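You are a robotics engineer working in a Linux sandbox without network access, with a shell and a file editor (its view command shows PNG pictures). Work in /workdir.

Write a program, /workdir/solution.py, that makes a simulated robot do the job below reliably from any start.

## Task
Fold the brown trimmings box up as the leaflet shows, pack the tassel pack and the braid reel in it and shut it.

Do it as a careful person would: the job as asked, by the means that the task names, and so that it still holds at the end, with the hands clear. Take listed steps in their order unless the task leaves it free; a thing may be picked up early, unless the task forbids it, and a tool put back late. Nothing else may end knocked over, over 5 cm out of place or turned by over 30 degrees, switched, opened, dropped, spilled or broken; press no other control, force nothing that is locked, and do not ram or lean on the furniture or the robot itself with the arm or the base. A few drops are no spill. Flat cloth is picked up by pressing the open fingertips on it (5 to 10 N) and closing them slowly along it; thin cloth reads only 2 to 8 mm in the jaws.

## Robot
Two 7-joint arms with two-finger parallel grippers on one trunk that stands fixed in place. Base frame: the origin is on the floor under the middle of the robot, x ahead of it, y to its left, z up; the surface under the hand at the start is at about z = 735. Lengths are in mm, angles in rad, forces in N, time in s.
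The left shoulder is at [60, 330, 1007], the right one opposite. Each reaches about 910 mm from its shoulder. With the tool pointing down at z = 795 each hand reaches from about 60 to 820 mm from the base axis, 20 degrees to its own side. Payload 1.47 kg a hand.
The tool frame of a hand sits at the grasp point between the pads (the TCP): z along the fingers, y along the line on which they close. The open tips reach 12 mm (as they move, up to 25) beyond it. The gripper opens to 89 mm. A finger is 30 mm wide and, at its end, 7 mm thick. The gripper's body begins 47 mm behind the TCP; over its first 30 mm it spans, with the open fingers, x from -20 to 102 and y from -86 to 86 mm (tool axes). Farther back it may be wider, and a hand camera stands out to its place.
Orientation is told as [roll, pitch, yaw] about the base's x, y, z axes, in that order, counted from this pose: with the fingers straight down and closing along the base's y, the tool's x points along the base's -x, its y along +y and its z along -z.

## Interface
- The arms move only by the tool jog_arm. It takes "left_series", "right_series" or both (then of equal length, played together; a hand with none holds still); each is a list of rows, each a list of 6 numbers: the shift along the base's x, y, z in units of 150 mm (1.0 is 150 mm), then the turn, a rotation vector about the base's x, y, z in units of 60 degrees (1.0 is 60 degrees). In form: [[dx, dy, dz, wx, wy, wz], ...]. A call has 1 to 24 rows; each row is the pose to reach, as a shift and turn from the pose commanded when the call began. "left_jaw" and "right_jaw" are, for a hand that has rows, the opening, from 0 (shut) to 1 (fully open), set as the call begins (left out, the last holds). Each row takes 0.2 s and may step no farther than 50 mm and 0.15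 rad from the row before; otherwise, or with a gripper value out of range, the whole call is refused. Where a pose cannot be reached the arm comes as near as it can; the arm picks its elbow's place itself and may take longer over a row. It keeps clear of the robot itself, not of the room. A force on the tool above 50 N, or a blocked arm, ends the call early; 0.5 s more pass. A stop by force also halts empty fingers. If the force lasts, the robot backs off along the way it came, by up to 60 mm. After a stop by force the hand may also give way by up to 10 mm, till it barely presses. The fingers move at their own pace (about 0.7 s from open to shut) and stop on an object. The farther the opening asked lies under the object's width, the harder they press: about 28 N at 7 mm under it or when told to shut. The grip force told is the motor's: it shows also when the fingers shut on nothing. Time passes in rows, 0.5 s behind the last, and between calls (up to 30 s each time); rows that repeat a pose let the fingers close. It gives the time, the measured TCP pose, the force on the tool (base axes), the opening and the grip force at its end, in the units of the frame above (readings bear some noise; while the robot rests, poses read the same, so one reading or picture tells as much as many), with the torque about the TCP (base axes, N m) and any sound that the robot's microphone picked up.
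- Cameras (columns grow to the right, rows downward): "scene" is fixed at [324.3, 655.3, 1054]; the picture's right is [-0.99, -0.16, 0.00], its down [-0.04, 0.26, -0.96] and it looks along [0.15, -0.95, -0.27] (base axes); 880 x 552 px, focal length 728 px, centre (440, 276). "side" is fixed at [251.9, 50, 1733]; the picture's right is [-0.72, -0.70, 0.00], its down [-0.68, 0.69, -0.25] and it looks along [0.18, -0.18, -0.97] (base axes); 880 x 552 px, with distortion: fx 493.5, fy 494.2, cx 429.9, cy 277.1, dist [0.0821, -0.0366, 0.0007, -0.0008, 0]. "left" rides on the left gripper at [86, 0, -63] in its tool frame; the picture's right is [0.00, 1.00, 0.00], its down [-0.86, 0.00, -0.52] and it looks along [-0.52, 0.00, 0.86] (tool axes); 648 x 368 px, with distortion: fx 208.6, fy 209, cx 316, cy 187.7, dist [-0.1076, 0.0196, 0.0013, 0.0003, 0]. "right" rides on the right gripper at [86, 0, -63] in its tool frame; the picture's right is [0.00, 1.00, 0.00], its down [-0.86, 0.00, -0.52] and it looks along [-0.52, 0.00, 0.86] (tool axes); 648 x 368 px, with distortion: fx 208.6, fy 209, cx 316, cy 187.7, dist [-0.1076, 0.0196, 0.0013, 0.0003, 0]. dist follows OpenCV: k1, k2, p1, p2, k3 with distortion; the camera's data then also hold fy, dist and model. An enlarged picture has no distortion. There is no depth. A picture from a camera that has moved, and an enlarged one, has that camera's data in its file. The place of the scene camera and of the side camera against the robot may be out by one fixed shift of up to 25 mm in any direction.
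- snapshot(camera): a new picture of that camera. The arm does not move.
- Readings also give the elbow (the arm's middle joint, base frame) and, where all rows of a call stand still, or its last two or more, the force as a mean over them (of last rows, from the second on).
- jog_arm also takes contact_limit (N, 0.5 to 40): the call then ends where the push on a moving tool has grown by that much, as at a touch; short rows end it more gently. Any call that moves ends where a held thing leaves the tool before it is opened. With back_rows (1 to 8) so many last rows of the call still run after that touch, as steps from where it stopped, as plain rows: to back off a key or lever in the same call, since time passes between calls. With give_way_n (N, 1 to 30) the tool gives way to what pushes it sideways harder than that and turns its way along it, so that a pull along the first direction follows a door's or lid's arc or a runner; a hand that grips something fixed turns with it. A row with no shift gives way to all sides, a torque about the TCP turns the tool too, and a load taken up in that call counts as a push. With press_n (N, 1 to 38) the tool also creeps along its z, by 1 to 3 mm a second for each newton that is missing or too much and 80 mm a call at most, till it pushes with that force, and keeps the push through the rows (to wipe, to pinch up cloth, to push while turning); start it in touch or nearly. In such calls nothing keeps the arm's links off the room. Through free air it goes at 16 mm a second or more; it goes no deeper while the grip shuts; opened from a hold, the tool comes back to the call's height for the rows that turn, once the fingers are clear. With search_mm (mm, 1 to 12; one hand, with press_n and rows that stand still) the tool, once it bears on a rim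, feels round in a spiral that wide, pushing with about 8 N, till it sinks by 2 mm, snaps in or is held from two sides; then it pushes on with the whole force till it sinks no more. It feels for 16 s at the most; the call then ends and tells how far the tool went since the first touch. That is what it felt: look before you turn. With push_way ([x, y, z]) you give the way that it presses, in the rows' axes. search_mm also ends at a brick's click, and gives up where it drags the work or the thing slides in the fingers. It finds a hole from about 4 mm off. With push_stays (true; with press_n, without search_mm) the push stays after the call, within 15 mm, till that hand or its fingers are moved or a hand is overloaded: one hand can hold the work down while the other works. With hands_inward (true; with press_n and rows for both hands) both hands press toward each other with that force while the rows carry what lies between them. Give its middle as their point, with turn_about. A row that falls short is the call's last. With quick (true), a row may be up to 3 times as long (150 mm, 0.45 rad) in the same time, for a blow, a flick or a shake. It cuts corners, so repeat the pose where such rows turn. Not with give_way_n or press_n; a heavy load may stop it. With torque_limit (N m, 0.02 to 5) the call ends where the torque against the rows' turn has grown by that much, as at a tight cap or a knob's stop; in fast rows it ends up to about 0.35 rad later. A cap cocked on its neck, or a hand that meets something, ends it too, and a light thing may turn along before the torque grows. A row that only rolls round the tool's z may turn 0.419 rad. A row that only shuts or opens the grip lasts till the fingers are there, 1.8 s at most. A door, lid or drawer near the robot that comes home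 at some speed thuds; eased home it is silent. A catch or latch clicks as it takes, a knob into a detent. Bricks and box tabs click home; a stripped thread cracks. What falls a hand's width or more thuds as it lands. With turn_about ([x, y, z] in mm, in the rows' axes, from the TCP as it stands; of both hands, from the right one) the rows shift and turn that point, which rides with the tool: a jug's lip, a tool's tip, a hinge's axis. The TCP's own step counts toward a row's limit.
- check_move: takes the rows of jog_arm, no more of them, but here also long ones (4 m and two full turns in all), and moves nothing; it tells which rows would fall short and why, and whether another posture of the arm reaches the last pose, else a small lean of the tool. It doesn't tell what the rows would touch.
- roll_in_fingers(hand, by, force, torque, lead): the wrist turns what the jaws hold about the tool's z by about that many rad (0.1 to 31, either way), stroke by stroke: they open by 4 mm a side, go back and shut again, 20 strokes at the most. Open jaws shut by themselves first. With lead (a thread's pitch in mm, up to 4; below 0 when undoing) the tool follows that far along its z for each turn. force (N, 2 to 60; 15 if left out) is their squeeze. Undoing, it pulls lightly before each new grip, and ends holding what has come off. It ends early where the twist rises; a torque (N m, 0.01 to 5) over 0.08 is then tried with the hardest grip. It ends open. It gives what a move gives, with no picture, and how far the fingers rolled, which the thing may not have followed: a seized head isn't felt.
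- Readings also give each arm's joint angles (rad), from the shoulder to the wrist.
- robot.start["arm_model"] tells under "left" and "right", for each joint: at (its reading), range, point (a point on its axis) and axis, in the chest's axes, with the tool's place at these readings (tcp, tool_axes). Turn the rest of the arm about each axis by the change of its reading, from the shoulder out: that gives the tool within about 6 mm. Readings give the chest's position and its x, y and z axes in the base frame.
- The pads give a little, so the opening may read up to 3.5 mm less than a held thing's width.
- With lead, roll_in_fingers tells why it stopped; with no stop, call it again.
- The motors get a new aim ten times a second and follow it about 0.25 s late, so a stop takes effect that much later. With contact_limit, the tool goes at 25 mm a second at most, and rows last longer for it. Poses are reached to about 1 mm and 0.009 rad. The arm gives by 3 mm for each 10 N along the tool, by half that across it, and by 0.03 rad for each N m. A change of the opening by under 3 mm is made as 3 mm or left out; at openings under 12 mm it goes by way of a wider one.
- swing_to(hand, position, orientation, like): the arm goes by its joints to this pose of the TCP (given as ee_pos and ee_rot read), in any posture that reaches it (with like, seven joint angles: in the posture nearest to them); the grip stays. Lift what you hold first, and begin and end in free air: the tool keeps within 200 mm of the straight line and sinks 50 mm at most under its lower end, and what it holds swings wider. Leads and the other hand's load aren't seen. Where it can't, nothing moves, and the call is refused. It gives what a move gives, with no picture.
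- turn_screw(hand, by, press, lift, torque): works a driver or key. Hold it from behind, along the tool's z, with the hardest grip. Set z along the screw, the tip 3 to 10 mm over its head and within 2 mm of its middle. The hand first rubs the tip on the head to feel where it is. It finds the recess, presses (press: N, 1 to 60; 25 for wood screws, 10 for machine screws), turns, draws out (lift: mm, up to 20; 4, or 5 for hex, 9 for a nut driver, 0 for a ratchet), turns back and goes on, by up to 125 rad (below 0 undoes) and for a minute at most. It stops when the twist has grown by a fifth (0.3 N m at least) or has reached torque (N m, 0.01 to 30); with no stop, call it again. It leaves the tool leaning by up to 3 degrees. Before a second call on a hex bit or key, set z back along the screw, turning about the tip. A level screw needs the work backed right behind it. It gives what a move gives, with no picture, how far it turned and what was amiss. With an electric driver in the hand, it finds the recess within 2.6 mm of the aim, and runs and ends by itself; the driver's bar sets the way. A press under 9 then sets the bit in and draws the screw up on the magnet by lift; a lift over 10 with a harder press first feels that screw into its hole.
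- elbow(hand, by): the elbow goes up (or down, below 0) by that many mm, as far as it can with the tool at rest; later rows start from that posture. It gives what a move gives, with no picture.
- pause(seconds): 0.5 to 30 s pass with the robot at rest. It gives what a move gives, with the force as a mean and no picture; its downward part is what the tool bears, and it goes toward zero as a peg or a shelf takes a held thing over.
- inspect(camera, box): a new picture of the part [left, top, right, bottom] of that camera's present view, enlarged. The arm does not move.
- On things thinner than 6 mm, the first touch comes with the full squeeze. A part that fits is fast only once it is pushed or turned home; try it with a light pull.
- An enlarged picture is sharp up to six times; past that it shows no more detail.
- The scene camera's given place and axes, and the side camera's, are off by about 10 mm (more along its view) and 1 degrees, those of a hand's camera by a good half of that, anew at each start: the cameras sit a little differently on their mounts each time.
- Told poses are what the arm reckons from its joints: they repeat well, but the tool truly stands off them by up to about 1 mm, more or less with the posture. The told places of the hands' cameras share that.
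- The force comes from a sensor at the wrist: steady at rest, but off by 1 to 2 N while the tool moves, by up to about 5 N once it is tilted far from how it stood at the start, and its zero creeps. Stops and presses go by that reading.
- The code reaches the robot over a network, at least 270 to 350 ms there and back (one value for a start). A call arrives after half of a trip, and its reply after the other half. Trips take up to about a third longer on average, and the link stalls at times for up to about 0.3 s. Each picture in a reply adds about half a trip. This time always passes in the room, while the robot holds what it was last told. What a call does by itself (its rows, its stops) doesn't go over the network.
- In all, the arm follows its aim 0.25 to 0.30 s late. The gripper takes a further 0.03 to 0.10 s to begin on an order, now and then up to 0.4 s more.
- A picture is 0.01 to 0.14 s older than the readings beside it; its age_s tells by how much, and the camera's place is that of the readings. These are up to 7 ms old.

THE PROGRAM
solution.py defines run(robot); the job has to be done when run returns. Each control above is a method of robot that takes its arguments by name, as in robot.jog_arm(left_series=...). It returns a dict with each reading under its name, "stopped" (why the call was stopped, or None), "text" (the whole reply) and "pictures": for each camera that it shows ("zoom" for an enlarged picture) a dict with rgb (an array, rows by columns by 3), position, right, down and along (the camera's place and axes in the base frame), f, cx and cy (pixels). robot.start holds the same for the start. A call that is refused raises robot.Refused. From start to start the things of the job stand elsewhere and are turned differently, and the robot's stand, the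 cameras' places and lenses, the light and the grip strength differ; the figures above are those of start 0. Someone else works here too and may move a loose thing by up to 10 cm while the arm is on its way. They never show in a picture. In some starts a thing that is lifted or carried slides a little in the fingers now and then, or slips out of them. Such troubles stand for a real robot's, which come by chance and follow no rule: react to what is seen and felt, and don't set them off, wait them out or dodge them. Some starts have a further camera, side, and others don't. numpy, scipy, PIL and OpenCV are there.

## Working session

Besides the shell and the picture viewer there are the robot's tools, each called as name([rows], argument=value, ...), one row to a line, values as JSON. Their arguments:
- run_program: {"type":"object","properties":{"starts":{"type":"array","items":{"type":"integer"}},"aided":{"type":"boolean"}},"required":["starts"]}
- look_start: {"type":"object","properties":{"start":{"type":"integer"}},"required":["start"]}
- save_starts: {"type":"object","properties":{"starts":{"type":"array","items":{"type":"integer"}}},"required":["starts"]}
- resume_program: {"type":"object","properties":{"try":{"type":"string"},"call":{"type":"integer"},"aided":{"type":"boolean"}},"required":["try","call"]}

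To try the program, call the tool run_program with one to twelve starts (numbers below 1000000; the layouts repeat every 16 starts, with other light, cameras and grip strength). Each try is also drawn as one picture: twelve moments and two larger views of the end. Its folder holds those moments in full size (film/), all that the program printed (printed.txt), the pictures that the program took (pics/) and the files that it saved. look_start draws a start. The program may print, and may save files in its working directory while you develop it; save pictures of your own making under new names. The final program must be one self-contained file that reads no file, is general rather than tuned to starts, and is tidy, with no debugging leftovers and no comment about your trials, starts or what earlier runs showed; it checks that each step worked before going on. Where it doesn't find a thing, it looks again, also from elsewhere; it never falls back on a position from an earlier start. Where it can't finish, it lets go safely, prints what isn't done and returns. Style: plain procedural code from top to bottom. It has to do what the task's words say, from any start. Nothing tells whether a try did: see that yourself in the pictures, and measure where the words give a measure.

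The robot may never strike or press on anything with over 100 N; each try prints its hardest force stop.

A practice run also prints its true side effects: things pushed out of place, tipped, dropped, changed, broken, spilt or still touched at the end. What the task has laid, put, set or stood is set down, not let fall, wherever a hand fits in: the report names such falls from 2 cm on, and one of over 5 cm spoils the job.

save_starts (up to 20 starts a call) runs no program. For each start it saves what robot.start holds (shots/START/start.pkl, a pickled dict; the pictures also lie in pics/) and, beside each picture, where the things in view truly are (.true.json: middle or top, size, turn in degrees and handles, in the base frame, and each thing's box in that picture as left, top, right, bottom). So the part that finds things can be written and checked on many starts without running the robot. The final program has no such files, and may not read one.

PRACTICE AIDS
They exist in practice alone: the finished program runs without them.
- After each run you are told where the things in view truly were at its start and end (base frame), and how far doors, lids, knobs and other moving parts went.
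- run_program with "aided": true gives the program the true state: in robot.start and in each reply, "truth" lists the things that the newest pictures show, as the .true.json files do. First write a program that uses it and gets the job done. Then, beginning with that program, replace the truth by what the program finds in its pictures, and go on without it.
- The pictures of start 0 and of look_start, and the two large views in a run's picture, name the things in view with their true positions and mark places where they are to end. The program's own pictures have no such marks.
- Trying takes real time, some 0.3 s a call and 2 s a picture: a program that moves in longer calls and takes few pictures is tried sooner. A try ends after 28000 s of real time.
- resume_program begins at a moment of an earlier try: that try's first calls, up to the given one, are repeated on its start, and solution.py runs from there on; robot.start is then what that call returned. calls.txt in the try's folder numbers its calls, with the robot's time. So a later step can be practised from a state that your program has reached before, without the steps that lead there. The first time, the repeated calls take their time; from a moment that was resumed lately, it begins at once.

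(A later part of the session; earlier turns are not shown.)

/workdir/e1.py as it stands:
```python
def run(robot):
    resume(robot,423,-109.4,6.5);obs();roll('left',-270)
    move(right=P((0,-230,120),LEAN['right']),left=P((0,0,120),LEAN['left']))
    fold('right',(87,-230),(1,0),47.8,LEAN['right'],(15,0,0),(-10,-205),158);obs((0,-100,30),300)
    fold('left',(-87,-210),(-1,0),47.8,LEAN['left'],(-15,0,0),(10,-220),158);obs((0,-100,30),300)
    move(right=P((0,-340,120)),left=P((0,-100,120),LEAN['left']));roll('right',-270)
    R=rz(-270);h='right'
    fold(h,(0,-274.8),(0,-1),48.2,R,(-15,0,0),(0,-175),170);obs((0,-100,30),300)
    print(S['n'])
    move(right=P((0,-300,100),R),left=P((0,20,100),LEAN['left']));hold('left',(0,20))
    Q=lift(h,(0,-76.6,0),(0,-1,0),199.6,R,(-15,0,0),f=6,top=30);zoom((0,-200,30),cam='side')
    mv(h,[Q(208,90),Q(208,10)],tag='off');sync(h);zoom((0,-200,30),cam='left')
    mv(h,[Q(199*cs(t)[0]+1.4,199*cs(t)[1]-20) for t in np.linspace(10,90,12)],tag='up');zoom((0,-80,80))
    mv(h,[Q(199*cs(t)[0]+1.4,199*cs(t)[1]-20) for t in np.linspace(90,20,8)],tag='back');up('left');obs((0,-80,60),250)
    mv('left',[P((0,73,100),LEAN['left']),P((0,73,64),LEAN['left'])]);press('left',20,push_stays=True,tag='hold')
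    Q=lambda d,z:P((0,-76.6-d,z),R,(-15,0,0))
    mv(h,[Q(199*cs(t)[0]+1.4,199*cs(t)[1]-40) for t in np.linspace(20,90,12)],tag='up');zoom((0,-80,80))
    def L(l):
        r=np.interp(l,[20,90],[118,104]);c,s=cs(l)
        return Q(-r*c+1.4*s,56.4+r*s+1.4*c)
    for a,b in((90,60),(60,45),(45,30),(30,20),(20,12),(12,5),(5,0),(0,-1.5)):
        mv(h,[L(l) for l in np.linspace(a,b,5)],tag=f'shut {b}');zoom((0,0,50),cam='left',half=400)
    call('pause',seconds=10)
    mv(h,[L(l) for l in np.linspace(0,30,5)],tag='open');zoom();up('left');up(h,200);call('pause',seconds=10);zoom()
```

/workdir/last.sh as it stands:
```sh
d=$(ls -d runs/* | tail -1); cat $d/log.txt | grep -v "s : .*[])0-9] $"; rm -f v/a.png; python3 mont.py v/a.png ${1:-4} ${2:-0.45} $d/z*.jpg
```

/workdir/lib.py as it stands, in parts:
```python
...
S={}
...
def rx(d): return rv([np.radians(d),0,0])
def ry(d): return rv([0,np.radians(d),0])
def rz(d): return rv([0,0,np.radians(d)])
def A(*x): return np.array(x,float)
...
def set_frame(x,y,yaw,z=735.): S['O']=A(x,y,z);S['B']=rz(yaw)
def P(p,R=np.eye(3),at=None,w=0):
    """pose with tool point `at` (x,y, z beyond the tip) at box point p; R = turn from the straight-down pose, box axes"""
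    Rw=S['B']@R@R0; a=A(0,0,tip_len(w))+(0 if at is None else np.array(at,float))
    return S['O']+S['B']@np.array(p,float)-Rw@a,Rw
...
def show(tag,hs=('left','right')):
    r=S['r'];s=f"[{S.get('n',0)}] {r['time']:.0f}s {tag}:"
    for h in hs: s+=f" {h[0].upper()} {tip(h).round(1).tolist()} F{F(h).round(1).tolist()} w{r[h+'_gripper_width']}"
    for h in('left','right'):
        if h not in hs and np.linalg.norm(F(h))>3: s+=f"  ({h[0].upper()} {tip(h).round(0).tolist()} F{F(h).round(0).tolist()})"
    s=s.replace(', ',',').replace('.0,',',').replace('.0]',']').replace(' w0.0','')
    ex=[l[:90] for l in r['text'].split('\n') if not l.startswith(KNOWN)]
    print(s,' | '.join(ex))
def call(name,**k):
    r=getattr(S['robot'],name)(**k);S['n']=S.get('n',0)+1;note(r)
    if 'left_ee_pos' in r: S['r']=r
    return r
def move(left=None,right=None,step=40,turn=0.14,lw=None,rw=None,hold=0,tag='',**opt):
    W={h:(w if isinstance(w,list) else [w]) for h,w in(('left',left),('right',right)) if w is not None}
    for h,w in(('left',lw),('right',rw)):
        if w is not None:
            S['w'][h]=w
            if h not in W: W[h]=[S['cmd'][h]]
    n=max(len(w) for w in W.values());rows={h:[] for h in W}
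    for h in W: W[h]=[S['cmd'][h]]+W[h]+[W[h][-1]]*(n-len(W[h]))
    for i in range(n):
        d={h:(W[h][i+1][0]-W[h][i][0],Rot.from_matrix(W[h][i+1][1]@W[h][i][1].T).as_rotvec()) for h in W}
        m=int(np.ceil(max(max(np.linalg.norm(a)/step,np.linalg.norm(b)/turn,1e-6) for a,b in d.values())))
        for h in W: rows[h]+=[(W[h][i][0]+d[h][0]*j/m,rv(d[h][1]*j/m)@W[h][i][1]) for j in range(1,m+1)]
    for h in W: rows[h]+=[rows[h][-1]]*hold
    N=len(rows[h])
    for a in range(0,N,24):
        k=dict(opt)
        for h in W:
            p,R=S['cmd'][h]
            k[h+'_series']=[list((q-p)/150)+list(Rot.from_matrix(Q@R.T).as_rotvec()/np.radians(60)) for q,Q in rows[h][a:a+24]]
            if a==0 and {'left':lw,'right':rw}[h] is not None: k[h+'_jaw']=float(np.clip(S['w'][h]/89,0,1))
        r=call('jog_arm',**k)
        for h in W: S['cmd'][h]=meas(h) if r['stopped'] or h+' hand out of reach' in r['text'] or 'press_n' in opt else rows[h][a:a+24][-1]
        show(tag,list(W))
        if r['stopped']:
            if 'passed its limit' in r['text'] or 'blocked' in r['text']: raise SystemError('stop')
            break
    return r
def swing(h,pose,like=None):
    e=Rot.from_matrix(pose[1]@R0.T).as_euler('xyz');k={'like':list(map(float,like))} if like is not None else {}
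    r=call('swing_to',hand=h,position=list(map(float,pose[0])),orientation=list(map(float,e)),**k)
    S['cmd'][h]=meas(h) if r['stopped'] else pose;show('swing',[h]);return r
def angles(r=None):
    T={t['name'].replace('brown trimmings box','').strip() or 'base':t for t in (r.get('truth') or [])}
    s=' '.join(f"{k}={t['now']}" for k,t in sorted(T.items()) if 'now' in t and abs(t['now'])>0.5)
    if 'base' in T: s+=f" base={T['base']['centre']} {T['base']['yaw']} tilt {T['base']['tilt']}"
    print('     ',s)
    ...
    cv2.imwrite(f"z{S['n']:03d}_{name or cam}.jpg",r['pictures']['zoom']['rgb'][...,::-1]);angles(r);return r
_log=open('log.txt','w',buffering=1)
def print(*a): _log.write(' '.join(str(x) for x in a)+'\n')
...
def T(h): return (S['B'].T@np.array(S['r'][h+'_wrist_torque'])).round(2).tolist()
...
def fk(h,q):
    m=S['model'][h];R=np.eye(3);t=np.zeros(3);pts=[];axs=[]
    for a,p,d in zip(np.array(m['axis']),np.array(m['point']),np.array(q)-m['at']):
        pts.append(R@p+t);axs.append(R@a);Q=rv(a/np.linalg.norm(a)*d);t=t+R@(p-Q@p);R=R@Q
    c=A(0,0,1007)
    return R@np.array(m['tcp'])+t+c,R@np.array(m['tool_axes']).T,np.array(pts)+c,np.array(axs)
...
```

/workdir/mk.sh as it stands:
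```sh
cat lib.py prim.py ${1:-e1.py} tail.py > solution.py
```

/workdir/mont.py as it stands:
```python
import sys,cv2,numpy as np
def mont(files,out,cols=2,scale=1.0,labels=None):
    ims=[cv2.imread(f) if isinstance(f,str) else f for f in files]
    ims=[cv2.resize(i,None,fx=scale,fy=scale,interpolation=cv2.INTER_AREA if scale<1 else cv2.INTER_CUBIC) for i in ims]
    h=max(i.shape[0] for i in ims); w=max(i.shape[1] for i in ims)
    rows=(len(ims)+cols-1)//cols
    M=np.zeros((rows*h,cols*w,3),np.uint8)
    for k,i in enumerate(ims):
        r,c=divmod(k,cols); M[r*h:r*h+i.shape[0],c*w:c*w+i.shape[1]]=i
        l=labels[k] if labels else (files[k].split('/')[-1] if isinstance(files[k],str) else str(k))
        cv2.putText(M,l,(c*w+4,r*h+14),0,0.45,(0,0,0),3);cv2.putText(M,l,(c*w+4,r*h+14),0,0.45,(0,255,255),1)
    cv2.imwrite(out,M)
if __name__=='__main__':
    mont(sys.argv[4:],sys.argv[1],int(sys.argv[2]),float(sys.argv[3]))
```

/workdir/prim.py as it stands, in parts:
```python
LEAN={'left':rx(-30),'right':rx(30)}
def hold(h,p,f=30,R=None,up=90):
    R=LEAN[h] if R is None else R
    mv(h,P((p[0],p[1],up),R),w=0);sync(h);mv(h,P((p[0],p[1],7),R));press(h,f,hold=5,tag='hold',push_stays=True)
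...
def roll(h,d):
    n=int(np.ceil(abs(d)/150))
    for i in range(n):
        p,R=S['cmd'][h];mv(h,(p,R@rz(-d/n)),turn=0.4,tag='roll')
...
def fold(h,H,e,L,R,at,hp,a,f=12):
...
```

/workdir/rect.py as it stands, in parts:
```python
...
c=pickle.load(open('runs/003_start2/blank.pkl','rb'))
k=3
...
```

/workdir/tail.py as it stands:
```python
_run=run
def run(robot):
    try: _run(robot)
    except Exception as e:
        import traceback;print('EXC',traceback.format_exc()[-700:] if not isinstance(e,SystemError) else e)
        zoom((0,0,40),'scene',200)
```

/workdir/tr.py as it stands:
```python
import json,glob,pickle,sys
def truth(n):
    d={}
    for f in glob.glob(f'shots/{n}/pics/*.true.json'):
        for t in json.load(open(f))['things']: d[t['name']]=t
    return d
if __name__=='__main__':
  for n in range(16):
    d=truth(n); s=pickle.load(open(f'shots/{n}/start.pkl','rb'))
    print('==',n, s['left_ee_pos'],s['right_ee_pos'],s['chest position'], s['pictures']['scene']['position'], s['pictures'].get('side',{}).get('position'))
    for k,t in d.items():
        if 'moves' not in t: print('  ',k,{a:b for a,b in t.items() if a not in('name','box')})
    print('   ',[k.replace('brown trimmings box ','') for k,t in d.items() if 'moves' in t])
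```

resume_program(try="runs/019_start4", call=140, aided=true)

```text
start 4: the program ran to its end; ended at 445 s after 116 calls; force stops 0; side effects: none; picture: runs/020_start4/film.png
truly, at the start (base frame, mm): brown trimmings box middle [386.0, -117.0, 736.0], turned -167.0 degrees; tassel pack middle [429.0, 203.0, 752.0], turned -153.0 degrees; brown trimmings box inside top [386.0, -119.0, 738.0], turned -167.0 degrees; braid reel middle [394.0, 291.0, 752.0], turned -169.0 degrees; brown trimmings box back wall middle [410.0, -218.0, 736.0], turned to -0.0 degrees (shut 90.0, open 0.0); brown trimmings box left back ear middle [525.0, -190.0, 736.0], turned to 0.0 degrees (shut 90.0, open 0.0); trimmings board middle [412.0, 245.0, 739.0], turned -159.0 degrees; brown trimmings box left side middle [502.0, -90.0, 736.0], turned to -0.0 degrees (shut 90.0, open 0.0); brown trimmings box lid middle [432.0, -315.0, 736.0], turned to 0.0 degrees (shut 90.0, open 0.0); brown trimmings box right back ear middle [294.0, -244.0, 736.0], turned to 0.0 degrees (shut 90.0, open 0.0); brown trimmings box left lid wing middle [538.0, -293.0, 736.0], turned to 0.0 degrees (shut 90.0, open 0.0); brown trimmings box right side middle [270.0, -144.0, 736.0], turned to -0.0 degrees (shut 90.0, open 0.0); brown trimmings box right lid wing middle [328.0, -343.0, 736.0], turned to 0.0 degrees (shut 90.0, open 0.0); brown trimmings box front wall middle [362.0, -15.0, 736.0], turned to -0.0 degrees (shut 90.0, open 0.0); brown trimmings box left front ear middle [478.0, 10.0, 736.0], turned to -0.0 degrees (shut 90.0, open 0.0); brown trimmings box wall top middle [355.0, 15.0, 736.0], turned to -0.0 degrees (shut 90.0, open 0.0)
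truly, at the end (base frame, mm): brown trimmings box middle [417.0, -73.0, 737.0], turned -176.0 degrees; tassel pack middle [429.0, 203.0, 752.0], turned -153.0 degrees; brown trimmings box inside top [417.0, -75.0, 738.0], turned -176.0 degrees; braid reel middle [394.0, 291.0, 752.0], turned -169.0 degrees; brown trimmings box wall top middle [413.0, 1.0, 792.0], turned to 89.5 degrees (shut 90.0, open 0.0); brown trimmings box front wall middle [412.0, 4.0, 764.0], turned to 89.5 degrees (shut 90.0, open 0.0); brown trimmings box inner wall middle [413.0, -3.0, 764.0], turned to 89.8 degrees (shut 90.0, open 0.0); brown trimmings box right front ear middle [350.0, -3.0, 764.0], turned to 89.6 degrees (shut 90.0, open 0.0); brown trimmings box left front ear middle [475.0, 4.0, 764.0], turned to 89.6 degrees (shut 90.0, open 0.0); brown trimmings box right side middle [326.0, -79.0, 764.0], turned to 89.2 degrees (shut 90.0, open 0.0); brown trimmings box left side middle [509.0, -67.0, 764.0], turned to 89.2 degrees (shut 90.0, open 0.0); brown trimmings box lid flap middle [436.0, -370.0, 737.0], turned to 0.2 degrees (shut 90.0, open 0.0); brown trimmings box lid middle [430.0, -276.0, 736.0], turned to 0.0 degrees (shut 90.0, open 0.0); brown trimmings box right back ear middle [360.0, -151.0, 764.0], turned to 86.7 degrees (shut 90.0, open 0.0); brown trimmings box left back ear middle [484.0, -143.0, 764.0], turned to 87.5 degrees (shut 90.0, open 0.0); brown trimmings box right lid wing middle [322.0, -286.0, 737.0], turned to 0.1 degrees (shut 90.0, open 0.0)
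truly, parts that move: brown trimmings box back wall turns from 90 (shut) to 0 (open) degrees: -0 at the start, -2.7 to 0.2 on the way, -0.1 at the end; brown trimmings box left back ear turns from 90 (shut) to 0 (open) degrees: 0 at the start, 0 to 87.9 on the way, 87.5 at the end; brown trimmings box left side turns from 90 (shut) to 0 (open) degrees: -0 at the start, -0 to 89.2 on the way, 89.2 at the end; brown trimmings box lid turns from 90 (shut) to 0 (open) degrees: 0 at the start, -1.1 to 0 on the way, 0 at the end; brown trimmings box right back ear turns from 90 (shut) to 0 (open) degrees: 0 at the start, 0 to 87.2 on the way, 86.7 at the end; brown trimmings box left lid wing turns from 90 (shut) to 0 (open) degrees: 0 at the start, 0 to 0.1 on the way, 0.1 at the end; brown trimmings box right side turns from 90 (shut) to 0 (open) degrees: -0 at the start, -0 to 89.2 on the way, 89.2 at the end; brown trimmings box right lid wing turns from 90 (shut) to 0 (open) degrees: 0 at the start, 0 to 0.1 on the way, 0.1 at the end
```

```bash
cd /workdir; sh last.sh 5 0.36 | sed -E 's/(left|right) (front|back) ear=8[0-9.]* //g; s/(left|right) side=8[89][0-9.]* //g; s/front wall=89.[0-9] //; s/inner wall=9[0-9.]* //; s/wall top=8[0-9.]* //'
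```

```text
      base=[423.0, -109.0, 736.0] -173.0 tilt 0
      frame [ 423.  -108.8] 6.7
[3] 265s roll: L [-0.1,194.4,140] F[0.3,0.1,-0.5] 
[4] 267s roll: L [-0.6,193.5,139.9] F[0.4,-0.4,-0.6] 
[6] 272s : L [-4.5,-135.8,107.3] F[0.1,0.3,-0.9] R [127.8,-230.3,103.6] F[-1,-1,0.7] left hand out of reach, approached as far as the arm can: row 5 (row 5: joint 1 at its end
[7] 273s : L [-4.6,-135.8,107.3] F[0.1,0.3,-0.9] left hand out of reach, approached as far as the arm can: row 1 (row 1: joint 1 at its end
[8] 274s : L [-3.1,-135.7,106.2] F[0.2,0.1,-0.8] left hand out of reach, approached as far as the arm can: row 1 (row 1: joint 1 at its end
[9] 277s hold: L [-3.4,-135.9,70.2] F[0.2,0.2,-0.9] 
   sync right [-25.5  -1.2   3.4]
[12] 282s down: R [153.2,-229.4,2.1] F[-0.4,-1,1.7] 
[13] 284s edge: R [139.3,-229.3,2.3] F[4,-1.1,8.6] 
[14] 288s arc: R [115.9,-228.7,35.1] F[-1.4,-0.7,0.9] 
[15] 289s off: R [143.5,-230.3,9.2] F[-1.1,-0.7,0.8] 
[16] 292s up: R [92.2,-230.2,34.3] F[-0.9,-0.9,0.8] 
[17] 295s over: R [58.8,-230.7,17.4] F[-0.8,-0.9,0.8] 
      base=[419.0, -108.0, 736.0] -176.0 tilt 0
   sync left [ -0.2   0.2 -16.1]
      base=[419.0, -108.0, 736.0] -176.0 tilt 0
      frame [ 419.4 -108. ] 4.3
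[25] 311s : L [4.4,-137.4,99.8] F[-0.1,0.3,-0.6] R [95.9,-225.2,99.8] F[-0.9,-1,0.9] left hand out of reach, approached as far as the arm can: row 1 (row 1: joint 1 at its end
   sync right [85.6 -6.   0.1]
[28] 316s hold: R [10.5,-219.4,3.2] F[-6.2,-1.6,29.5] 
[29] 317s : L [2.6,-137.2,99.6] F[0.1,0.1,-0.8]  (R [10,-219,3] F[-6,-2,29]) left hand out of reach, approached as far as the arm can: row 1 (row 1: joint 1 at its end
[30] 318s : L [1.9,-137.7,98.8] F[0.4,0.2,-0.7]  (R [10,-219,3] F[-6,-2,30]) left hand out of reach, approached as far as the arm can: row 1 (row 1: joint 1 at its end
[31] 320s down: L [1.8,-137.1,92.3] F[0.1,0.1,-0.8]  (R [10,-219,3] F[-6,-2,30]) 
[32] 321s edge: L [12.7,-136.9,90.5] F[0,0.1,-0.6]  (R [11,-219,3] F[-6,-2,29]) left hand out of reach, approached as far as the arm can: row 3 (row 3: joint 1 at its end
[33] 323s arc: L [14.9,-136.5,101.2] F[0.1,0.3,-0.7]  (R [11,-219,3] F[-6,-2,29]) left hand out of reach, approached as far as the arm can: row 4 (row 4: joint 1 at its end
[34] 324s off: L [14.5,-136.3,101.6] F[0.1,0.1,-0.6]  (R [11,-219,3] F[-6,-2,30]) left hand out of reach, approached as far as the arm can: row 1 (row 1: joint 1 at its end
[35] 325s up: L [15.4,-136.8,100.8] F[-0.4,0.4,-0.7]  (R [11,-219,3] F[-6,-2,29]) left hand out of reach, approached as far as the arm can: row 1 (row 1: joint 1 at its end
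[36] 326s over: L [15.4,-136.8,100.9] F[-0.3,0.4,-0.7]  (R [11,-219,3] F[-6,-2,29]) left hand out of reach, approached as far as the arm can: row 1 (row 1: joint 1 at its end
      base=[419.0, -108.0, 737.0] -176.0 tilt 0
[39] 336s : L [15.4,-136.8,100.9] F[-0.3,0.4,-0.7]  (R [11,-219,3] F[-6,-2,30]) left hand out of reach, approached as far as the arm can: row 1 (row 1: joint 1 at its end
   sync right [-0.6 -1.6 -0.5]
      base=[419.0, -108.0, 737.0] -176.0 tilt 0
      frame [ 419.4 -108. ] 4.3
[43] 341s : L [0.8,-100.2,120.2] F[0.1,0.1,-0.7] R [2.2,-319.2,114.6] F[-0.6,-0.1,0.2] right hand out of reach, approached as far as the arm can: row 4 (row 4: joint 3, 5 at its
[44] 344s roll: R [2.1,-319.2,114.2] F[-1,-1,0] 
[45] 345s roll: R [1,-320.2,114.4] F[-0.7,-0.5,0.3] right hand out of reach, approached as far as the arm can: row 4 (row 4: joint 3, 5, 7 at 
[46] 346s : L [1.3,-108.5,118.2] F[0,0.2,-0.7] R [0.4,-321.6,113.1] F[-0.8,-0.5,0.5] right hand out of reach, approached as far as the arm can: row 1 (row 1: joint 3, 5, 7 at 
   sync left [-0.1 66.2 17.7]
[48] 349s : L [0.6,-136.4,64] F[-0.3,0,-0.6] left hand out of reach, approached as far as the arm can: row 2 (row 2: joint 1 at its end
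[49] 351s hold: L [0.6,-136.4,28.1] F[-0.1,0.2,-0.5] 
[50] 352s : R [0.2,-322.8,112.7] F[-0.7,-0.7,0.3] right hand out of reach, approached as far as the arm can: row 1 (row 1: joint 3, 5, 7 at 
[51] 353s : R [-0.5,-323.9,110.9] F[-0.6,-0.7,0.5] right hand out of reach, approached as far as the arm can: row 1 (row 1: joint 3, 7 at its
[52] 355s down: R [-0.1,-323.9,105.9] F[-0.7,-1,0.2] 
[53] 357s edge: R [-0.8,-310.1,102.5] F[-0.8,-0.9,0.4] right hand out of reach, approached as far as the arm can: row 5 (row 5: joint 3, 7 at its
[54] 359s arc: R [-1.5,-308.8,117.5] F[-0.7,-1.1,0.1] right hand out of reach, approached as far as the arm can: row 5 (row 5: joint 3, 7 at its
[55] 360s off: R [-2.2,-309.1,116.2] F[-0.6,-0.6,0.7] right hand out of reach, approached as far as the arm can: row 1 (row 1: joint 3, 7 at its
[56] 361s up: R [-2.7,-309.6,114.5] F[-0.9,-0.6,0.4] right hand out of reach, approached as far as the arm can: row 1 (row 1: joint 3, 7 at its
[57] 362s over: R [-2.8,-310.3,113.2] F[-0.7,-0.8,0.5] right hand out of reach, approached as far as the arm can: row 1 (row 1: joint 3, 7 at its
      base=[419.0, -108.0, 737.0] -176.0 tilt 0
[60] 372s : R [-3.7,-309.8,112.1] F[-0.8,-0.8,0.5] right hand out of reach, approached as far as the arm can: row 1 (row 1: joint 3, 7 at its
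   sync left [ -0.1   0.7 -15.2]
      base=[419.0, -108.0, 737.0] -176.0 tilt 0
      frame [ 419.4 -108. ] 4.3
63
[64] 377s : L [0.7,-118.7,100.2] F[0,0.5,-0.8] R [-3.8,-310.3,99.5] F[-0.7,-0.7,0.7] right hand out of reach, approached as far as the arm can: row 1 (row 1: joint 3, 7 at its
   sync left [   0.8 -139.1    0.4]
[67] 382s hold: L [0.1,17.9,7.4] F[-0.1,-2.1,27.9] 
[68] 383s : R [-5.3,-310.6,98.2] F[-0.8,-0.8,0]  (L [0,18,7] F[0,-4,28]) right hand out of reach, approached as far as the arm can: row 1 (row 1: joint 3, 7 at its
[69] 384s : R [-5,-311.6,96.5] F[-0.7,-0.5,0.7]  (L [-0,16,6] F[1,-7,25]) right hand out of reach, approached as far as the arm can: row 1 (row 1: joint 3, 7 at its
[70] 386s down: R [-5,-311.3,92.4] F[-0.7,-0.5,0.5]  (L [-1,15,5] F[1,-8,28]) 
[71] 388s edge: R [-6.1,-299.7,89.8] F[-0.8,-0.7,0.7]  (L [-1,15,5] F[1,-9,29]) 
[72] 390s arc: R [-6.4,-298.8,115.8] F[-0.9,-0.8,0.4]  (L [-1,16,5] F[0,-8,29]) right hand out of reach, approached as far as the arm can: row 4 (row 4: joint 3, 7 at its
      inner wall=89.6 base=[417.0, -79.0, 737.0] -176.0 tilt 0
[74] 391s off: R [-7.2,-300,114.9] F[-0.8,-0.6,0.3]  (L [-1,16,5] F[0,-8,29]) right hand out of reach, approached as far as the arm can: row 1 (row 1: joint 3, 7 at its
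      inner wall=89.6 base=[417.0, -79.0, 737.0] -176.0 tilt 0
[77] 393s up: R [-7.3,-299.7,112.2] F[-0.6,-0.7,0.4]  (L [-1,16,5] F[0,-7,29]) right hand out of reach, approached as far as the arm can: row 1 (row 1: joint 3, 7 at its
      inner wall=89.5 base=[417.0, -78.0, 737.0] -176.0 tilt 0
[79] 395s back: R [-7.7,-299.1,112.6] F[-1,-0.7,0.5]  (L [-1,16,5] F[0,-8,29]) right hand out of reach, approached as far as the arm can: row 1 (row 1: joint 3, 7 at its
   sync left [ 0.6 -0.3 -4.9]
      inner wall=89.5 base=[417.0, -72.0, 736.0] -176.0 tilt 0
      frame [416.8 -72.2] 3.7
[83] 400s hold: L [-0,71.3,58.8] F[-3.3,3.3,19.3] 
[84] 402s up: R [-5.2,-334.8,111.9] F[-0.8,-0.9,0.7]  (L [-0,71,59] F[-3,3,19]) right hand out of reach, approached as far as the arm can: row 1 (row 1: joint 3, 7 at its
      front wall=90.5 inner wall=89.6 right front ear=90.9 base=[417.0, -72.0, 736.0] -176.0 tilt 0
[86] 403s shut 60: R [-5.9,-333,112] F[-0.8,-0.6,0.7]  (L [0,71,59] F[-3,3,19]) right hand out of reach, approached as far as the arm can: row 1 (row 1: joint 3, 7 at its
      front wall=90.5 inner wall=89.6 right front ear=90.9 base=[417.0, -72.0, 736.0] -176.0 tilt 0
[89] 405s shut 45: R [-6.3,-329.8,112] F[-0.9,-0.7,0.6]  (L [0,71,59] F[-3,3,19]) right hand out of reach, approached as far as the arm can: row 1 (row 1: joint 3, 7 at its
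      front wall=90.5 inner wall=89.6 right front ear=90.8 base=[417.0, -72.0, 736.0] -176.0 tilt 0
[92] 407s shut 30: R [-6.8,-328,111.7] F[-1,-0.7,0.5]  (L [0,71,59] F[-3,3,19]) right hand out of reach, approached as far as the arm can: row 1 (row 1: joint 3, 7 at its
      front wall=90.5 inner wall=89.6 right front ear=90.8 base=[417.0, -72.0, 736.0] -176.0 tilt 0
[95] 410s shut 20: R [-7.8,-324.8,111.8] F[-0.8,-0.6,0.3]  (L [0,71,59] F[-3,3,19]) right hand out of reach, approached as far as the arm can: row 1 (row 1: joint 3, 7 at its
      front wall=90.5 inner wall=89.6 right front ear=90.8 base=[417.0, -73.0, 736.0] -176.0 tilt 0
[98] 412s shut 12: R [-7.6,-321.6,110.9] F[-0.7,-0.6,0.6]  (L [0,71,59] F[-3,3,19]) right hand out of reach, approached as far as the arm can: row 1 (row 1: joint 3, 7 at its
      front wall=90.5 inner wall=89.6 right front ear=90.8 base=[417.0, -73.0, 736.0] -176.0 tilt 0
[101] 414s shut 5: R [-8.8,-319,110.5] F[-0.9,-1,0.5]  (L [0,71,59] F[-2,3,19]) right hand out of reach, approached as far as the arm can: row 1 (row 1: joint 3, 7 at its
      front wall=90.5 inner wall=89.6 right front ear=90.8 base=[417.0, -73.0, 736.0] -176.0 tilt 0
[104] 416s shut 0: R [-8.9,-315.8,109.6] F[-1,-0.9,0.8]  (L [0,71,59] F[-3,3,19]) right hand out of reach, approached as far as the arm can: row 1 (row 1: joint 3, 7 at its
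      front wall=90.5 inner wall=89.6 right front ear=90.8 base=[417.0, -73.0, 736.0] -176.0 tilt 0
[107] 418s shut -1.5: R [-9.7,-312,108.1] F[-1,-0.8,0.9]  (L [0,71,59] F[-2,3,19]) right hand out of reach, approached as far as the arm can: row 1 (row 1: joint 3, 7 at its
      front wall=90.5 inner wall=89.6 right front ear=90.8 base=[417.0, -73.0, 736.0] -176.0 tilt 0
[111] 431s open: R [-9.9,-308.3,106.8] F[-1.1,-1.3,0.6]  (L [1,71,59] F[-2,2,19]) right hand out of reach, approached as far as the arm can: row 1 (row 1: joint 3, 7 at its
      front wall=90.5 inner wall=89.6 right front ear=90.7 base=[417.0, -73.0, 736.0] -176.0 tilt 0
   sync left [-0.8  0.1 -2. ]
[114] 434s : R [-11,-308.6,127.1] F[-1.3,-0.7,0.8] right hand out of reach, approached as far as the arm can: row 1 (row 1: joint 3, 7 at its
      inner wall=89.8 base=[417.0, -73.0, 737.0] -176.0 tilt 0
```

```bash
cd /workdir
python3 -c "
from tr import *
import numpy as np
G=pickle.load(open('geo.pkl','rb'))
print(type(G), list(G)[:3] if isinstance(G,dict) else G[0])
for n in range(16):
    d=truth(n);s=pickle.load(open(f'shots/{n}/start.pkl','rb'))
    o=[(k,t.get('centre'),t.get('size'),t.get('yaw')) for k,t in d.items() if 'moves' not in t and 'box' not in k and 'pack' not in k and 'reel' not in k]
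    print(n,d['brown trimmings box']['centre'][:2],d['brown trimmings box']['yaw']%360-180,[(k[-6:],c[:2],y%360-180) for k,c,z,y in o],'pack',d['tassel pack']['centre'][:2],d['tassel pack']['yaw'],'reel',d['braid reel']['centre'][:2],s['chest position'][2])
"; cat rect.py | head -40
```

```text
<class 'tuple'> [[ 4.83352727e+02 -3.11832042e+02  1.01770637e-01]
 [ 4.42616338e+02 -2.53458072e+02 -2.40485213e-01]
 [ 4.88986761e+02 -1.71418785e+02  8.58396881e-03]
 [ 3.94985958e+02 -2.38978751e+02  2.52527194e-01]
 [ 3.85612920e+02 -1.17070263e+02  2.31003285e-01]
 [ 3.33559383e+02 -1.38826044e+02  2.63297314e-01]
 [ 4.10066916e+02 -1.79663681e+02  5.98780703e-01]
 [ 4.74474063e+02 -2.07838516e+02  1.83601774e-01]
 [ 3.60097236e+02 -1.48329183e+02 -6.94828262e-02]
 [ 4.29211928e+02 -7.30288606e+01 -2.44091431e-01]
 [ 4.16439833e+02 -1.11841199e+02  1.43460866e-01]
 [ 3.76158715e+02 -1.91454502e+02 -2.31362069e-01]
 [ 4.90665129e+02 -1.85594678e+02 -2.54772953e-02]
 [ 3.51737035e+02 -2.24618027e+02 -1.25242618e-01]
 [ 5.31769307e+02 -2.37064407e+02  1.43479249e-02]
 [ 3.36820375e+02 -1.10016943e+02  1.45926535e-01]]
0 [484.0, -312.0] 6.0 [(' board', [483.0, 150.0], -121.0)] pack [445.0, 173.0] 65.0 reel [526.0, 124.0] 1007.2
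1 [443.0, -253.0] -14.0 [(' board', [461.0, 119.0], 62.0)] pack [501.0, 98.0] -112.0 reel [417.0, 143.0] 1007.0
2 [489.0, -171.0] 1.0 [(' board', [435.0, 189.0], 73.0)] pack [478.0, 175.0] -101.0 reel [387.0, 204.0] 1006.8
3 [395.0, -239.0] 14.0 [(' board', [375.0, 110.0], -85.0)] pack [330.0, 106.0] 101.0 reel [425.0, 114.0] 1007.0
4 [386.0, -117.0] 13.0 [(' board', [412.0, 245.0], 21.0)] pack [429.0, 203.0] -153.0 reel [394.0, 291.0] 1006.9
5 [334.0, -139.0] 15.0 [(' board', [382.0, 212.0], 155.0)] pack [401.0, 252.0] -19.0 reel [360.0, 166.0] 1006.9
6 [410.0, -179.0] 34.0 [(' board', [412.0, 215.0], -62.0)] pack [372.0, 194.0] 124.0 reel [456.0, 238.0] 1007.2
7 [475.0, -208.0] 11.0 [(' board', [426.0, 210.0], 83.0)] pack [471.0, 204.0] -91.0 reel [377.0, 216.0] 1006.9
8 [360.0, -148.0] -4.0 [(' board', [434.0, 235.0], 58.0)] pack [472.0, 211.0] -116.0 reel [391.0, 262.0] 1006.9
9 [430.0, -73.0] -14.0 [(' board', [479.0, 271.0], 70.0)] pack [522.0, 256.0] -104.0 reel [432.0, 288.0] 1007.1
10 [417.0, -112.0] 8.0 [(' board', [479.0, 269.0], -158.0)] pack [462.0, 311.0] 28.0 reel [497.0, 223.0] 1006.9
11 [377.0, -192.0] -13.0 [(' board', [476.0, 159.0], -51.0)] pack [440.0, 131.0] 135.0 reel [514.0, 191.0] 1007.2
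12 [491.0, -186.0] -1.0 [(' board', [510.0, 259.0], -31.0)] pack [487.0, 220.0] 155.0 reel [536.0, 301.0] 1006.9
13 [352.0, -225.0] -7.0 [(' board', [361.0, 155.0], -26.0)] pack [342.0, 115.0] 160.0 reel [383.0, 200.0] 1007.0
14 [532.0, -237.0] 1.0 [(' board', [499.0, 90.0], 160.0)] pack [514.0, 132.0] -14.0 reel [482.0, 43.0] 1006.9
15 [337.0, -110.0] 8.0 [(' board', [426.0, 286.0], -92.0)] pack [381.0, 287.0] 94.0 reel [476.0, 284.0] 1007.1
import pickle,numpy as np,cv2
from lib import rz
c=pickle.load(open('runs/003_start2/blank.pkl','rb'))
k=3
v,u=np.meshgrid(np.arange(-340,220,1/k),np.arange(-170,170,1/k))
p=np.stack([u,v,0*u+3],-1)@rz(0.49).T+[488.99,-171.42,735]-c['position']
z=p@c['along'];x=c['cx']+c['f']*(p@c['right'])/z;y=c['cy']+c['f']*(p@c['down'])/z
im=cv2.remap(c['rgb'][...,::-1],x.astype('f4'),y.astype('f4'),cv2.INTER_CUBIC)
cv2.imwrite('v/a.png',im)
```

```bash
cd /workdir && cat > top.py <<'E'
import pickle,numpy as np,cv2
from mont import mont
def proj(c,p):
    d=p-np.array(c['position']);z=d@c['along'];x=d@c['right']/z;y=d@c['down']/z
    if c.get('dist') is not None:
        k1,k2,p1,p2,k3=c['dist'];r=x*x+y*y;g=1+k1*r+k2*r*r+k3*r**3
        x,y=x*g+2*p1*x*y+p2*(r+2*x*x),y*g+p1*(r+2*y*y)+2*p2*x*y
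    return c['cx']+c['f']*x,c['cy']+c.get('fy',c['f'])*y
if __name__=='__main__':
  ims=[]
  for n in range(16):
    s=pickle.load(open(f'shots/{n}/start.pkl','rb'));c=s['pictures']['side']
    y,x=np.meshgrid(np.arange(450,-750,-3.),np.arange(900,90,-3.))
    a,b=proj(c,np.stack([x,y,0*x+735],-1));im=cv2.remap(c['rgb'][...,::-1],a.astype('f4'),b.astype('f4'),cv2.INTER_LINEAR)
    for X in(200,400,600,800): 
        for Y in range(-600,500,200): cv2.circle(im,(int((450-Y)/3),int((900-X)/3)),2,(0,0,255),-1)
    ims.append(im)
  mont(ims,'v/a.png',4)
E
python3 top.py
```

```text
(no output)
```

View /workdir/v/a.png

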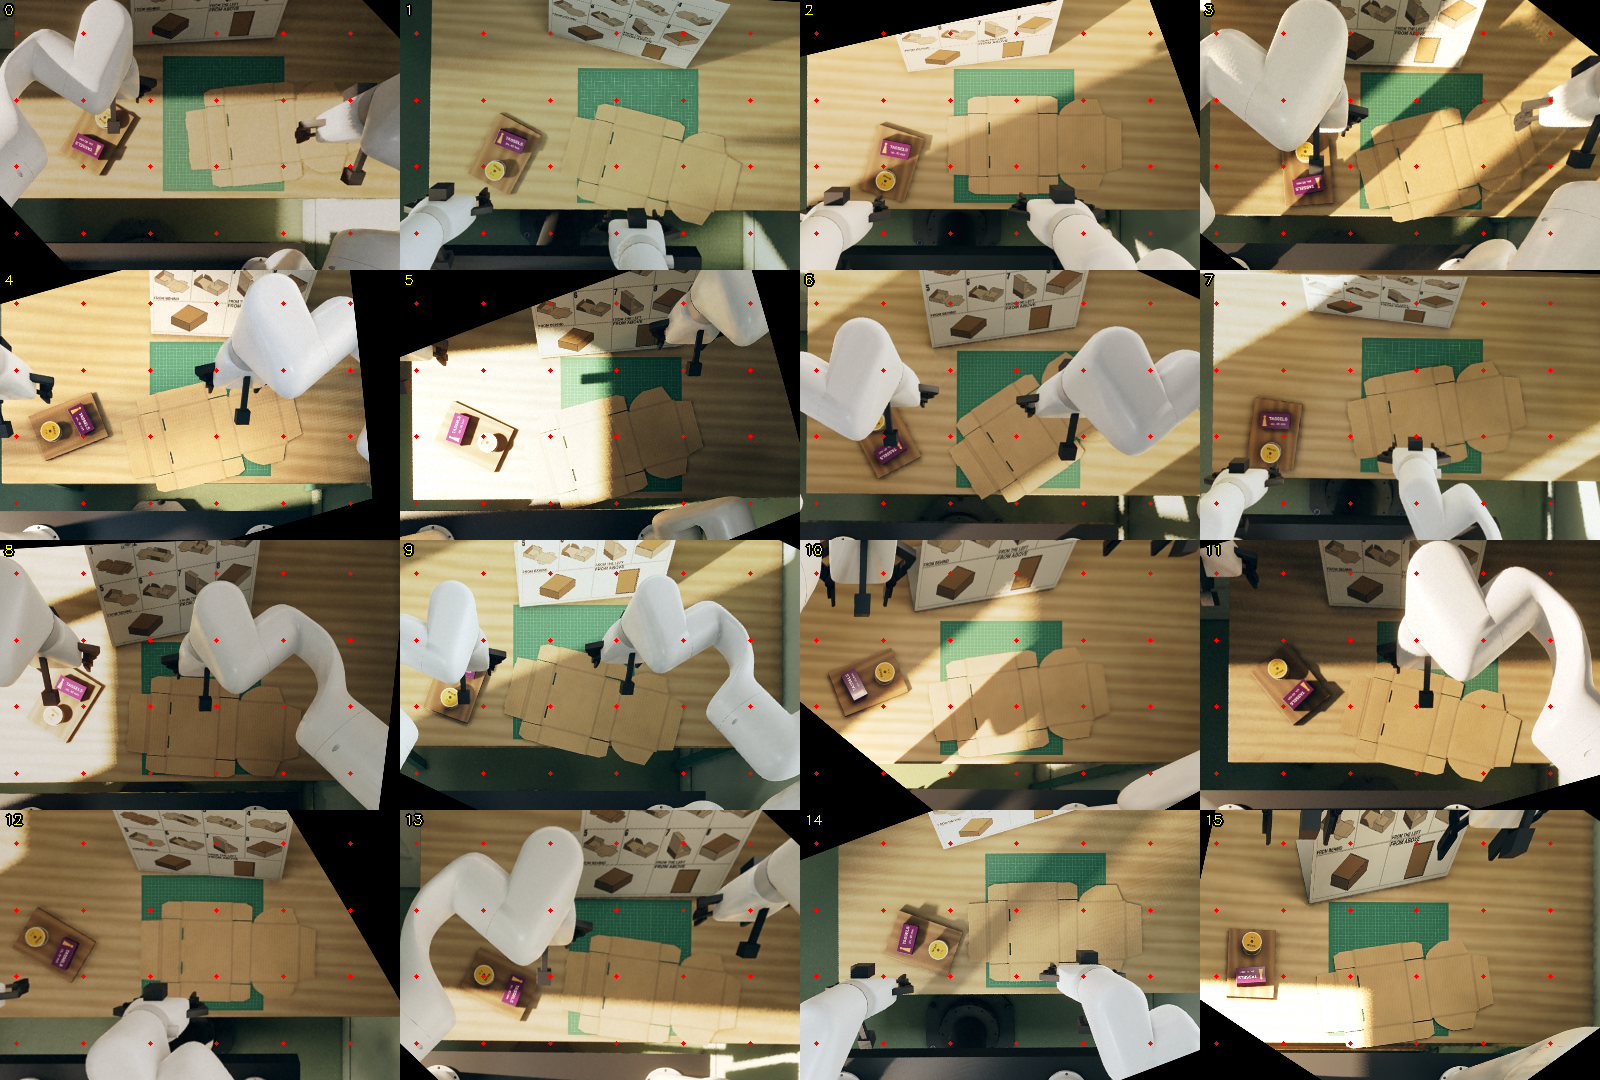

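```bash
cd /workdir
cat >> lib.py <<'E'

def ik(h,pose,q3=0.,q=None):
    m=S['model'][h];s=1 if h=='left' else -1
    az=np.arctan2(pose[0][1]-330*s,pose[0][0]-60)
    if q is None:
        x=-pose[1][:,0];yaw=np.arctan2(x[1],x[0])-az
        q=A(-s*az,0,q3,1.6,0,1.2,yaw%(2*np.pi)-np.pi)
    q=np.array(q,float);q[2]=q3;free=[0,1,3,4,5,6]
    for i in range(60):
        p,R,pts,ax=fk(h,q);e=np.r_[(pose[0]-p)/300,Rot.from_matrix(pose[1]@R.T).as_rotvec()]
        if np.linalg.norm(e)<1e-3: return q
        J=np.r_[np.cross(ax,p-pts).T/300,ax.T][:,free]
        d=np.linalg.solve(J.T@J+1e-3*np.eye(6),J.T@e);q[free]+=d*min(1,0.4/abs(d).max())
E
cat > k1.py <<'E'
from lib import *
import builtins;print=builtins.print
for n in (0,4,9,14):
    s=pickle.load(open(f'shots/{n}/start.pkl','rb'));print(s['left_joint angles'],s['right_joint angles'])
S['model']=s['arm_model'];L=rx(-30);Rr=rx(30)
ops1=[('far lift','right',(166,-20,0),Rr),('far over','right',(60,-20,20),Rr),('far lift180','right',(166,-20,0),Rr@rz(180)),('hold','right',(0,-10,0),Rr),('hold180','right',(0,-10,0),Rr@rz(180)),('ear near180','right',(-125,-100,20),rx(15)@rz(180)),('ear far180','right',(125,-100,20),rx(15)@rz(180)),('top','right',(-65,72,60),ry(-20)@rx(40)),
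('near lift','left',(-166,20,0),L),('hold','left',(-10,-10,0),L),('ear far','left',(125,100,20),rx(-15)),('front','left',(0,212,0),rz(270)),('front in','left',(0,17,56),rz(270))]
ops2=[('far wing','right',(154,-230,0),Rr),('far wing180','right',(154,-230,0),Rr@rz(180)),('hold180','right',(10,-220,0),Rr@rz(180)),('flap','right',(0,-343,0),rz(90)),('lid','right',(0,30,58),rz(90)),('near wing','left',(-154,-210,0),L),('hold','left',(-10,-210,0),L)]
for ops,frames in((ops1,[(380,-70,0),(380,-230,0),(520,-265,0)]),(ops2,[(380,0,0),(380,-90,0),(520,-130,0)])):
  for name,h,p,R in ops:
    o=f'{h[0]} {name:12s}'
    for fr in frames:
        set_frame(*fr);q=ik(h,P(p,R));o+=' | '+(' '.join(f'{x:4.0f}' for x in np.degrees(q[[0,1,3,4,5,6]])) if q is not None else '-'*29)
    print(o)
E
python3 k1.py
```

```text
[0.072, 0.166, 0.463, 1.833, -0.08, 1.162, -2.581] [-0.977, -0.661, 0.695, 2.187, 0.401, 1.496, 2.716]
[0.621, -0.48, -0.29, 2.227, -0.134, 1.381, -2.751] [1.417, -0.501, -0.852, 2.145, -0.379, 1.358, -2.428]
[0.661, -0.375, -0.278, 2.175, -0.103, 1.33, -2.714] [0.937, -0.171, -0.431, 2.082, -0.075, 1.216, -2.604]
[0.707, -0.14, -0.208, 2.075, -0.031, 1.203, -2.63] [1.307, -0.506, -1.044, 2.182, -0.457, 1.265, -2.672]
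r far lift     |   18   30  118   55   36  151 |   -2   27  121   47   43  140 |   -6   49   83   36   57  151
r far over     |   24   14  139   64   30  146 |   -2   10  143   51   40  135 |   -6   30  112   41   49  143
r far lift180  |   18   30  118   55   36  -29 |   -2   27  121   47   43  -40 |   -6   49   83   36   57  -29
r hold         |   31   11  147   79   26  137 |    1    6  154   60   35  127 |   -5   24  126   47   43  137
r hold180      |   31   11  147   79   26  -43 |    1    6  154   60   35  -53 |   -5   24  126   47   43  -43
r ear near180  |   37  -22  178   40   19   -0 |  -12  -30  180   26   36  -34 |  -13    1  152   27   33  -37
r ear far180   |   15   17  131   29   31  -10 |   -6   16  132   26   36  -27 |   -9   38   96   20   50  -22
r top          |   51   -2  153  141   18   86 |   20  -23  175   98   32  102 |    4    3  150   84   39  102
l near lift    |   71   11  146  121   11 -229 |   79   29  121   92    5 -191 |   63   39  106   60   15 -173
l hold         |   51   23  130   82   18 -206 |   61   39  105   59   16 -174 |   50   57   73   38   31 -160
l ear far      |   31   25  120   27   30 -172 |   43   39   97   19   35 -152 |   37   76   30   13   66 -148
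l front        |   30    7  150   -0   23  120 |   47   21  128   -0   31  137 |   40   40   96   -0   44  130
l front in     |   50   18  121   -0   41  140 |   59   40   85   -0   55  149 | -----------------------------
r far wing     |    1   26  124   49   42  140 |  -11   27  121   42   47 -224 |  -13   49   82   34   61 -213
r far wing180  |    1   26  124   49   42  -40 |  -11   27  121   42   47  -44 |  -13   49   82   34   61  -33
r hold180      |    5    7  152   62   34  -51 |  -12    8  150   49   40  -55 |  -15   27  120   40   49  -46
r flap         |   -2   -0  160   -0   20   88 |  -18    2  157   -0   21   72 |  -17   22  126   -0   32   73
r lid          |   48   15  125    0   40 -222 |   40    5  139    0   36 -230 |   27   20  117    0   43 -243
l near wing    |   78   29  121   89    6 -190 |   78   39  107   58    7 -158 |   64   52   84   39   20 -150
l hold         |   60   36  111   65   16 -181 |   63   47   93   47   18 -159 |   52   71   48   29   40 -147
```

```bash
cd /workdir && python3 - <<'E'
s=open('lib.py').read()
s=s.replace("""        show(tag,list(W))
""","""        show(tag,list(W))
        if 'out of reach' in r['text']: print([l for l in r['text'].split('\\n') if 'out of reach' in l]);raise SystemError('reach')
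""")
s=s.replace("""    if 'left_ee_pos' in r: S['r']=r
""","""    if 'left_ee_pos' in r:
        S['r']=r
        if name in('jog_arm','swing_to'): _q.write(f"{S['n']} {np.degrees(r['left_joint angles']).round().astype(int)} {np.degrees(r['right_joint angles']).round().astype(int)}\\n")
""")
s=s.replace("_log=open(","_q=open('q.txt','w',buffering=1);_log=open(")
s=s.replace("""if 'now' in t and abs(t['now'])>0.5)""","""if 'now' in t and abs(t['now']-S.setdefault('ang',{}).get(k,0))>0.7)
    for k,t in T.items():
        if 'now' in t and abs(t['now']-S['ang'].get(k,0))>0.7: S['ang'][k]=t['now']""")
open('lib.py','w').write(s)
s=open('prim.py').read()
s=s.replace("LEAN={'left':rx(-30),'right':rx(30)}","LEAN={'left':rx(-30)@rz(180),'right':rx(30)@rz(180)}")
s+='''def sw(h,p,R):
    pose=P(p,R);swing(h,pose,ik(h,pose))
'''
open('prim.py','w').write(s)
s=open('e1.py').read()
s=s.replace(""";roll('left',-270)
    move(right=P((0,-230,120),LEAN['right']),left=P((0,0,120),LEAN['left']))
    fold('right',(87,-230),(1,0),47.8,LEAN['right'],""","""
    sw('right',(0,-230,160),rx(30)@rz(-30));sw('left',(0,-100,160),LEAN['left'])
    fold('right',(87,-230),(1,0),47.8,rx(30),""")
s=s.replace("    fold('left',(-87","    sw('right',(0,-260,160),LEAN['right'])\n    fold('left',(-87")
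s=s.replace("move(right=P((0,-340,120)),left=P((0,-100,120),LEAN['left']));roll('right',-270)","move(left=P((0,-100,120),LEAN['left']));sw('right',(0,-340,160),rz(90))")
s=s.replace("hold('left',(0,20))","hold('left',(0,0))").replace("left=P((0,20,100)","left=P((0,0,100)")
open('e1.py','w').write(s)
E
sh mk.sh
```

```text
(no output)
```

resume_program(try="runs/019_start4", call=140, aided=true)

```text
start 4: the program ran to its end; ended at 409 s after 66 calls; force stops 1, the hardest at 50 N; side effects: tr box roll is still touched; picture: runs/021_start4/film.png
truly, at the start (base frame, mm): brown trimmings box middle [386.0, -117.0, 736.0], turned -167.0 degrees; tassel pack middle [429.0, 203.0, 752.0], turned -153.0 degrees; brown trimmings box inside top [386.0, -119.0, 738.0], turned -167.0 degrees; braid reel middle [394.0, 291.0, 752.0], turned -169.0 degrees; brown trimmings box back wall middle [410.0, -218.0, 736.0], turned to -0.0 degrees (shut 90.0, open 0.0); brown trimmings box left back ear middle [525.0, -190.0, 736.0], turned to 0.0 degrees (shut 90.0, open 0.0); trimmings board middle [412.0, 245.0, 739.0], turned -159.0 degrees; brown trimmings box left side middle [502.0, -90.0, 736.0], turned to -0.0 degrees (shut 90.0, open 0.0); brown trimmings box lid middle [432.0, -315.0, 736.0], turned to 0.0 degrees (shut 90.0, open 0.0); brown trimmings box right back ear middle [294.0, -244.0, 736.0], turned to 0.0 degrees (shut 90.0, open 0.0); brown trimmings box left lid wing middle [538.0, -293.0, 736.0], turned to 0.0 degrees (shut 90.0, open 0.0); brown trimmings box right side middle [270.0, -144.0, 736.0], turned to -0.0 degrees (shut 90.0, open 0.0); brown trimmings box right lid wing middle [328.0, -343.0, 736.0], turned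 to 0.0 degrees (shut 90.0, open 0.0); brown trimmings box front wall middle [362.0, -15.0, 736.0], turned to -0.0 degrees (shut 90.0, open 0.0); brown trimmings box left front ear middle [478.0, 10.0, 736.0], turned to -0.0 degrees (shut 90.0, open 0.0); brown trimmings box wall top middle [355.0, 15.0, 736.0], turned to -0.0 degrees (shut 90.0, open 0.0)
truly, at the end (base frame, mm): brown trimmings box middle [428.0, -115.0, 736.0], turned -174.0 degrees; tassel pack middle [429.0, 203.0, 752.0], turned -153.0 degrees; braid reel middle [394.0, 291.0, 752.0], turned -169.0 degrees; brown trimmings box wall top middle [420.0, -42.0, 792.0], turned to 84.8 degrees (shut 90.0, open 0.0); brown trimmings box inner wall middle [420.0, -46.0, 765.0], turned to 94.4 degrees (shut 90.0, open 0.0); brown trimmings box front wall middle [419.0, -39.0, 764.0], turned to 89.5 degrees (shut 90.0, open 0.0); brown trimmings box left side middle [519.0, -105.0, 764.0], turned to 89.0 degrees (shut 90.0, open 0.0); brown trimmings box right side middle [336.0, -125.0, 764.0], turned to 89.0 degrees (shut 90.0, open 0.0); brown trimmings box lid flap middle [457.0, -384.0, 759.0], turned to 101.3 degrees (shut 90.0, open 0.0); brown trimmings box left back ear middle [498.0, -182.0, 765.0], turned to 87.7 degrees (shut 90.0, open 0.0); brown trimmings box right back ear middle [373.0, -196.0, 765.0], turned to 87.0 degrees (shut 90.0, open 0.0); brown trimmings box back wall middle [439.0, -219.0, 736.0], turned to 0.0 degrees (shut 90.0, open 0.0); brown trimmings box lid middle [450.0, -317.0, 736.0], turned to -0.0 degrees (shut 90.0, open 0.0); brown trimmings box left lid wing middle [535.0, -311.0, 757.0], turned to 93.2 degrees (shut 90.0, open 0.0); brown trimmings box right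 lid wing middle [343.0, -332.0, 737.0], turned to 0.3 degrees (shut 90.0, open 0.0); trimmings board middle [412.0, 245.0, 739.0], turned -159.0 degrees
truly, parts that move: brown trimmings box back wall turns from 90 (shut) to 0 (open) degrees: -0 at the start, -0.1 to -0 on the way, 0 at the end; brown trimmings box left back ear turns from 90 (shut) to 0 (open) degrees: 0 at the start, 0 to 87.8 on the way, 87.7 at the end; brown trimmings box left side turns from 90 (shut) to 0 (open) degrees: -0 at the start, -0 to 89 on the way, 89 at the end; brown trimmings box lid turns from 90 (shut) to 0 (open) degrees: 0 at the start, 0 to 0.1 on the way, -0 at the end; brown trimmings box right back ear turns from 90 (shut) to 0 (open) degrees: 0 at the start, 0 to 87.1 on the way, 87 at the end; brown trimmings box left lid wing turns from 90 (shut) to 0 (open) degrees: 0 at the start, 0 to 156.5 on the way, 93.2 at the end; brown trimmings box right side turns from 90 (shut) to 0 (open) degrees: -0 at the start, -0 to 89 on the way, 89 at the end; brown trimmings box right lid wing turns from 90 (shut) to 0 (open) degrees: 0 at the start, 0 to 0.3 on the way, 0.3 at the end
```

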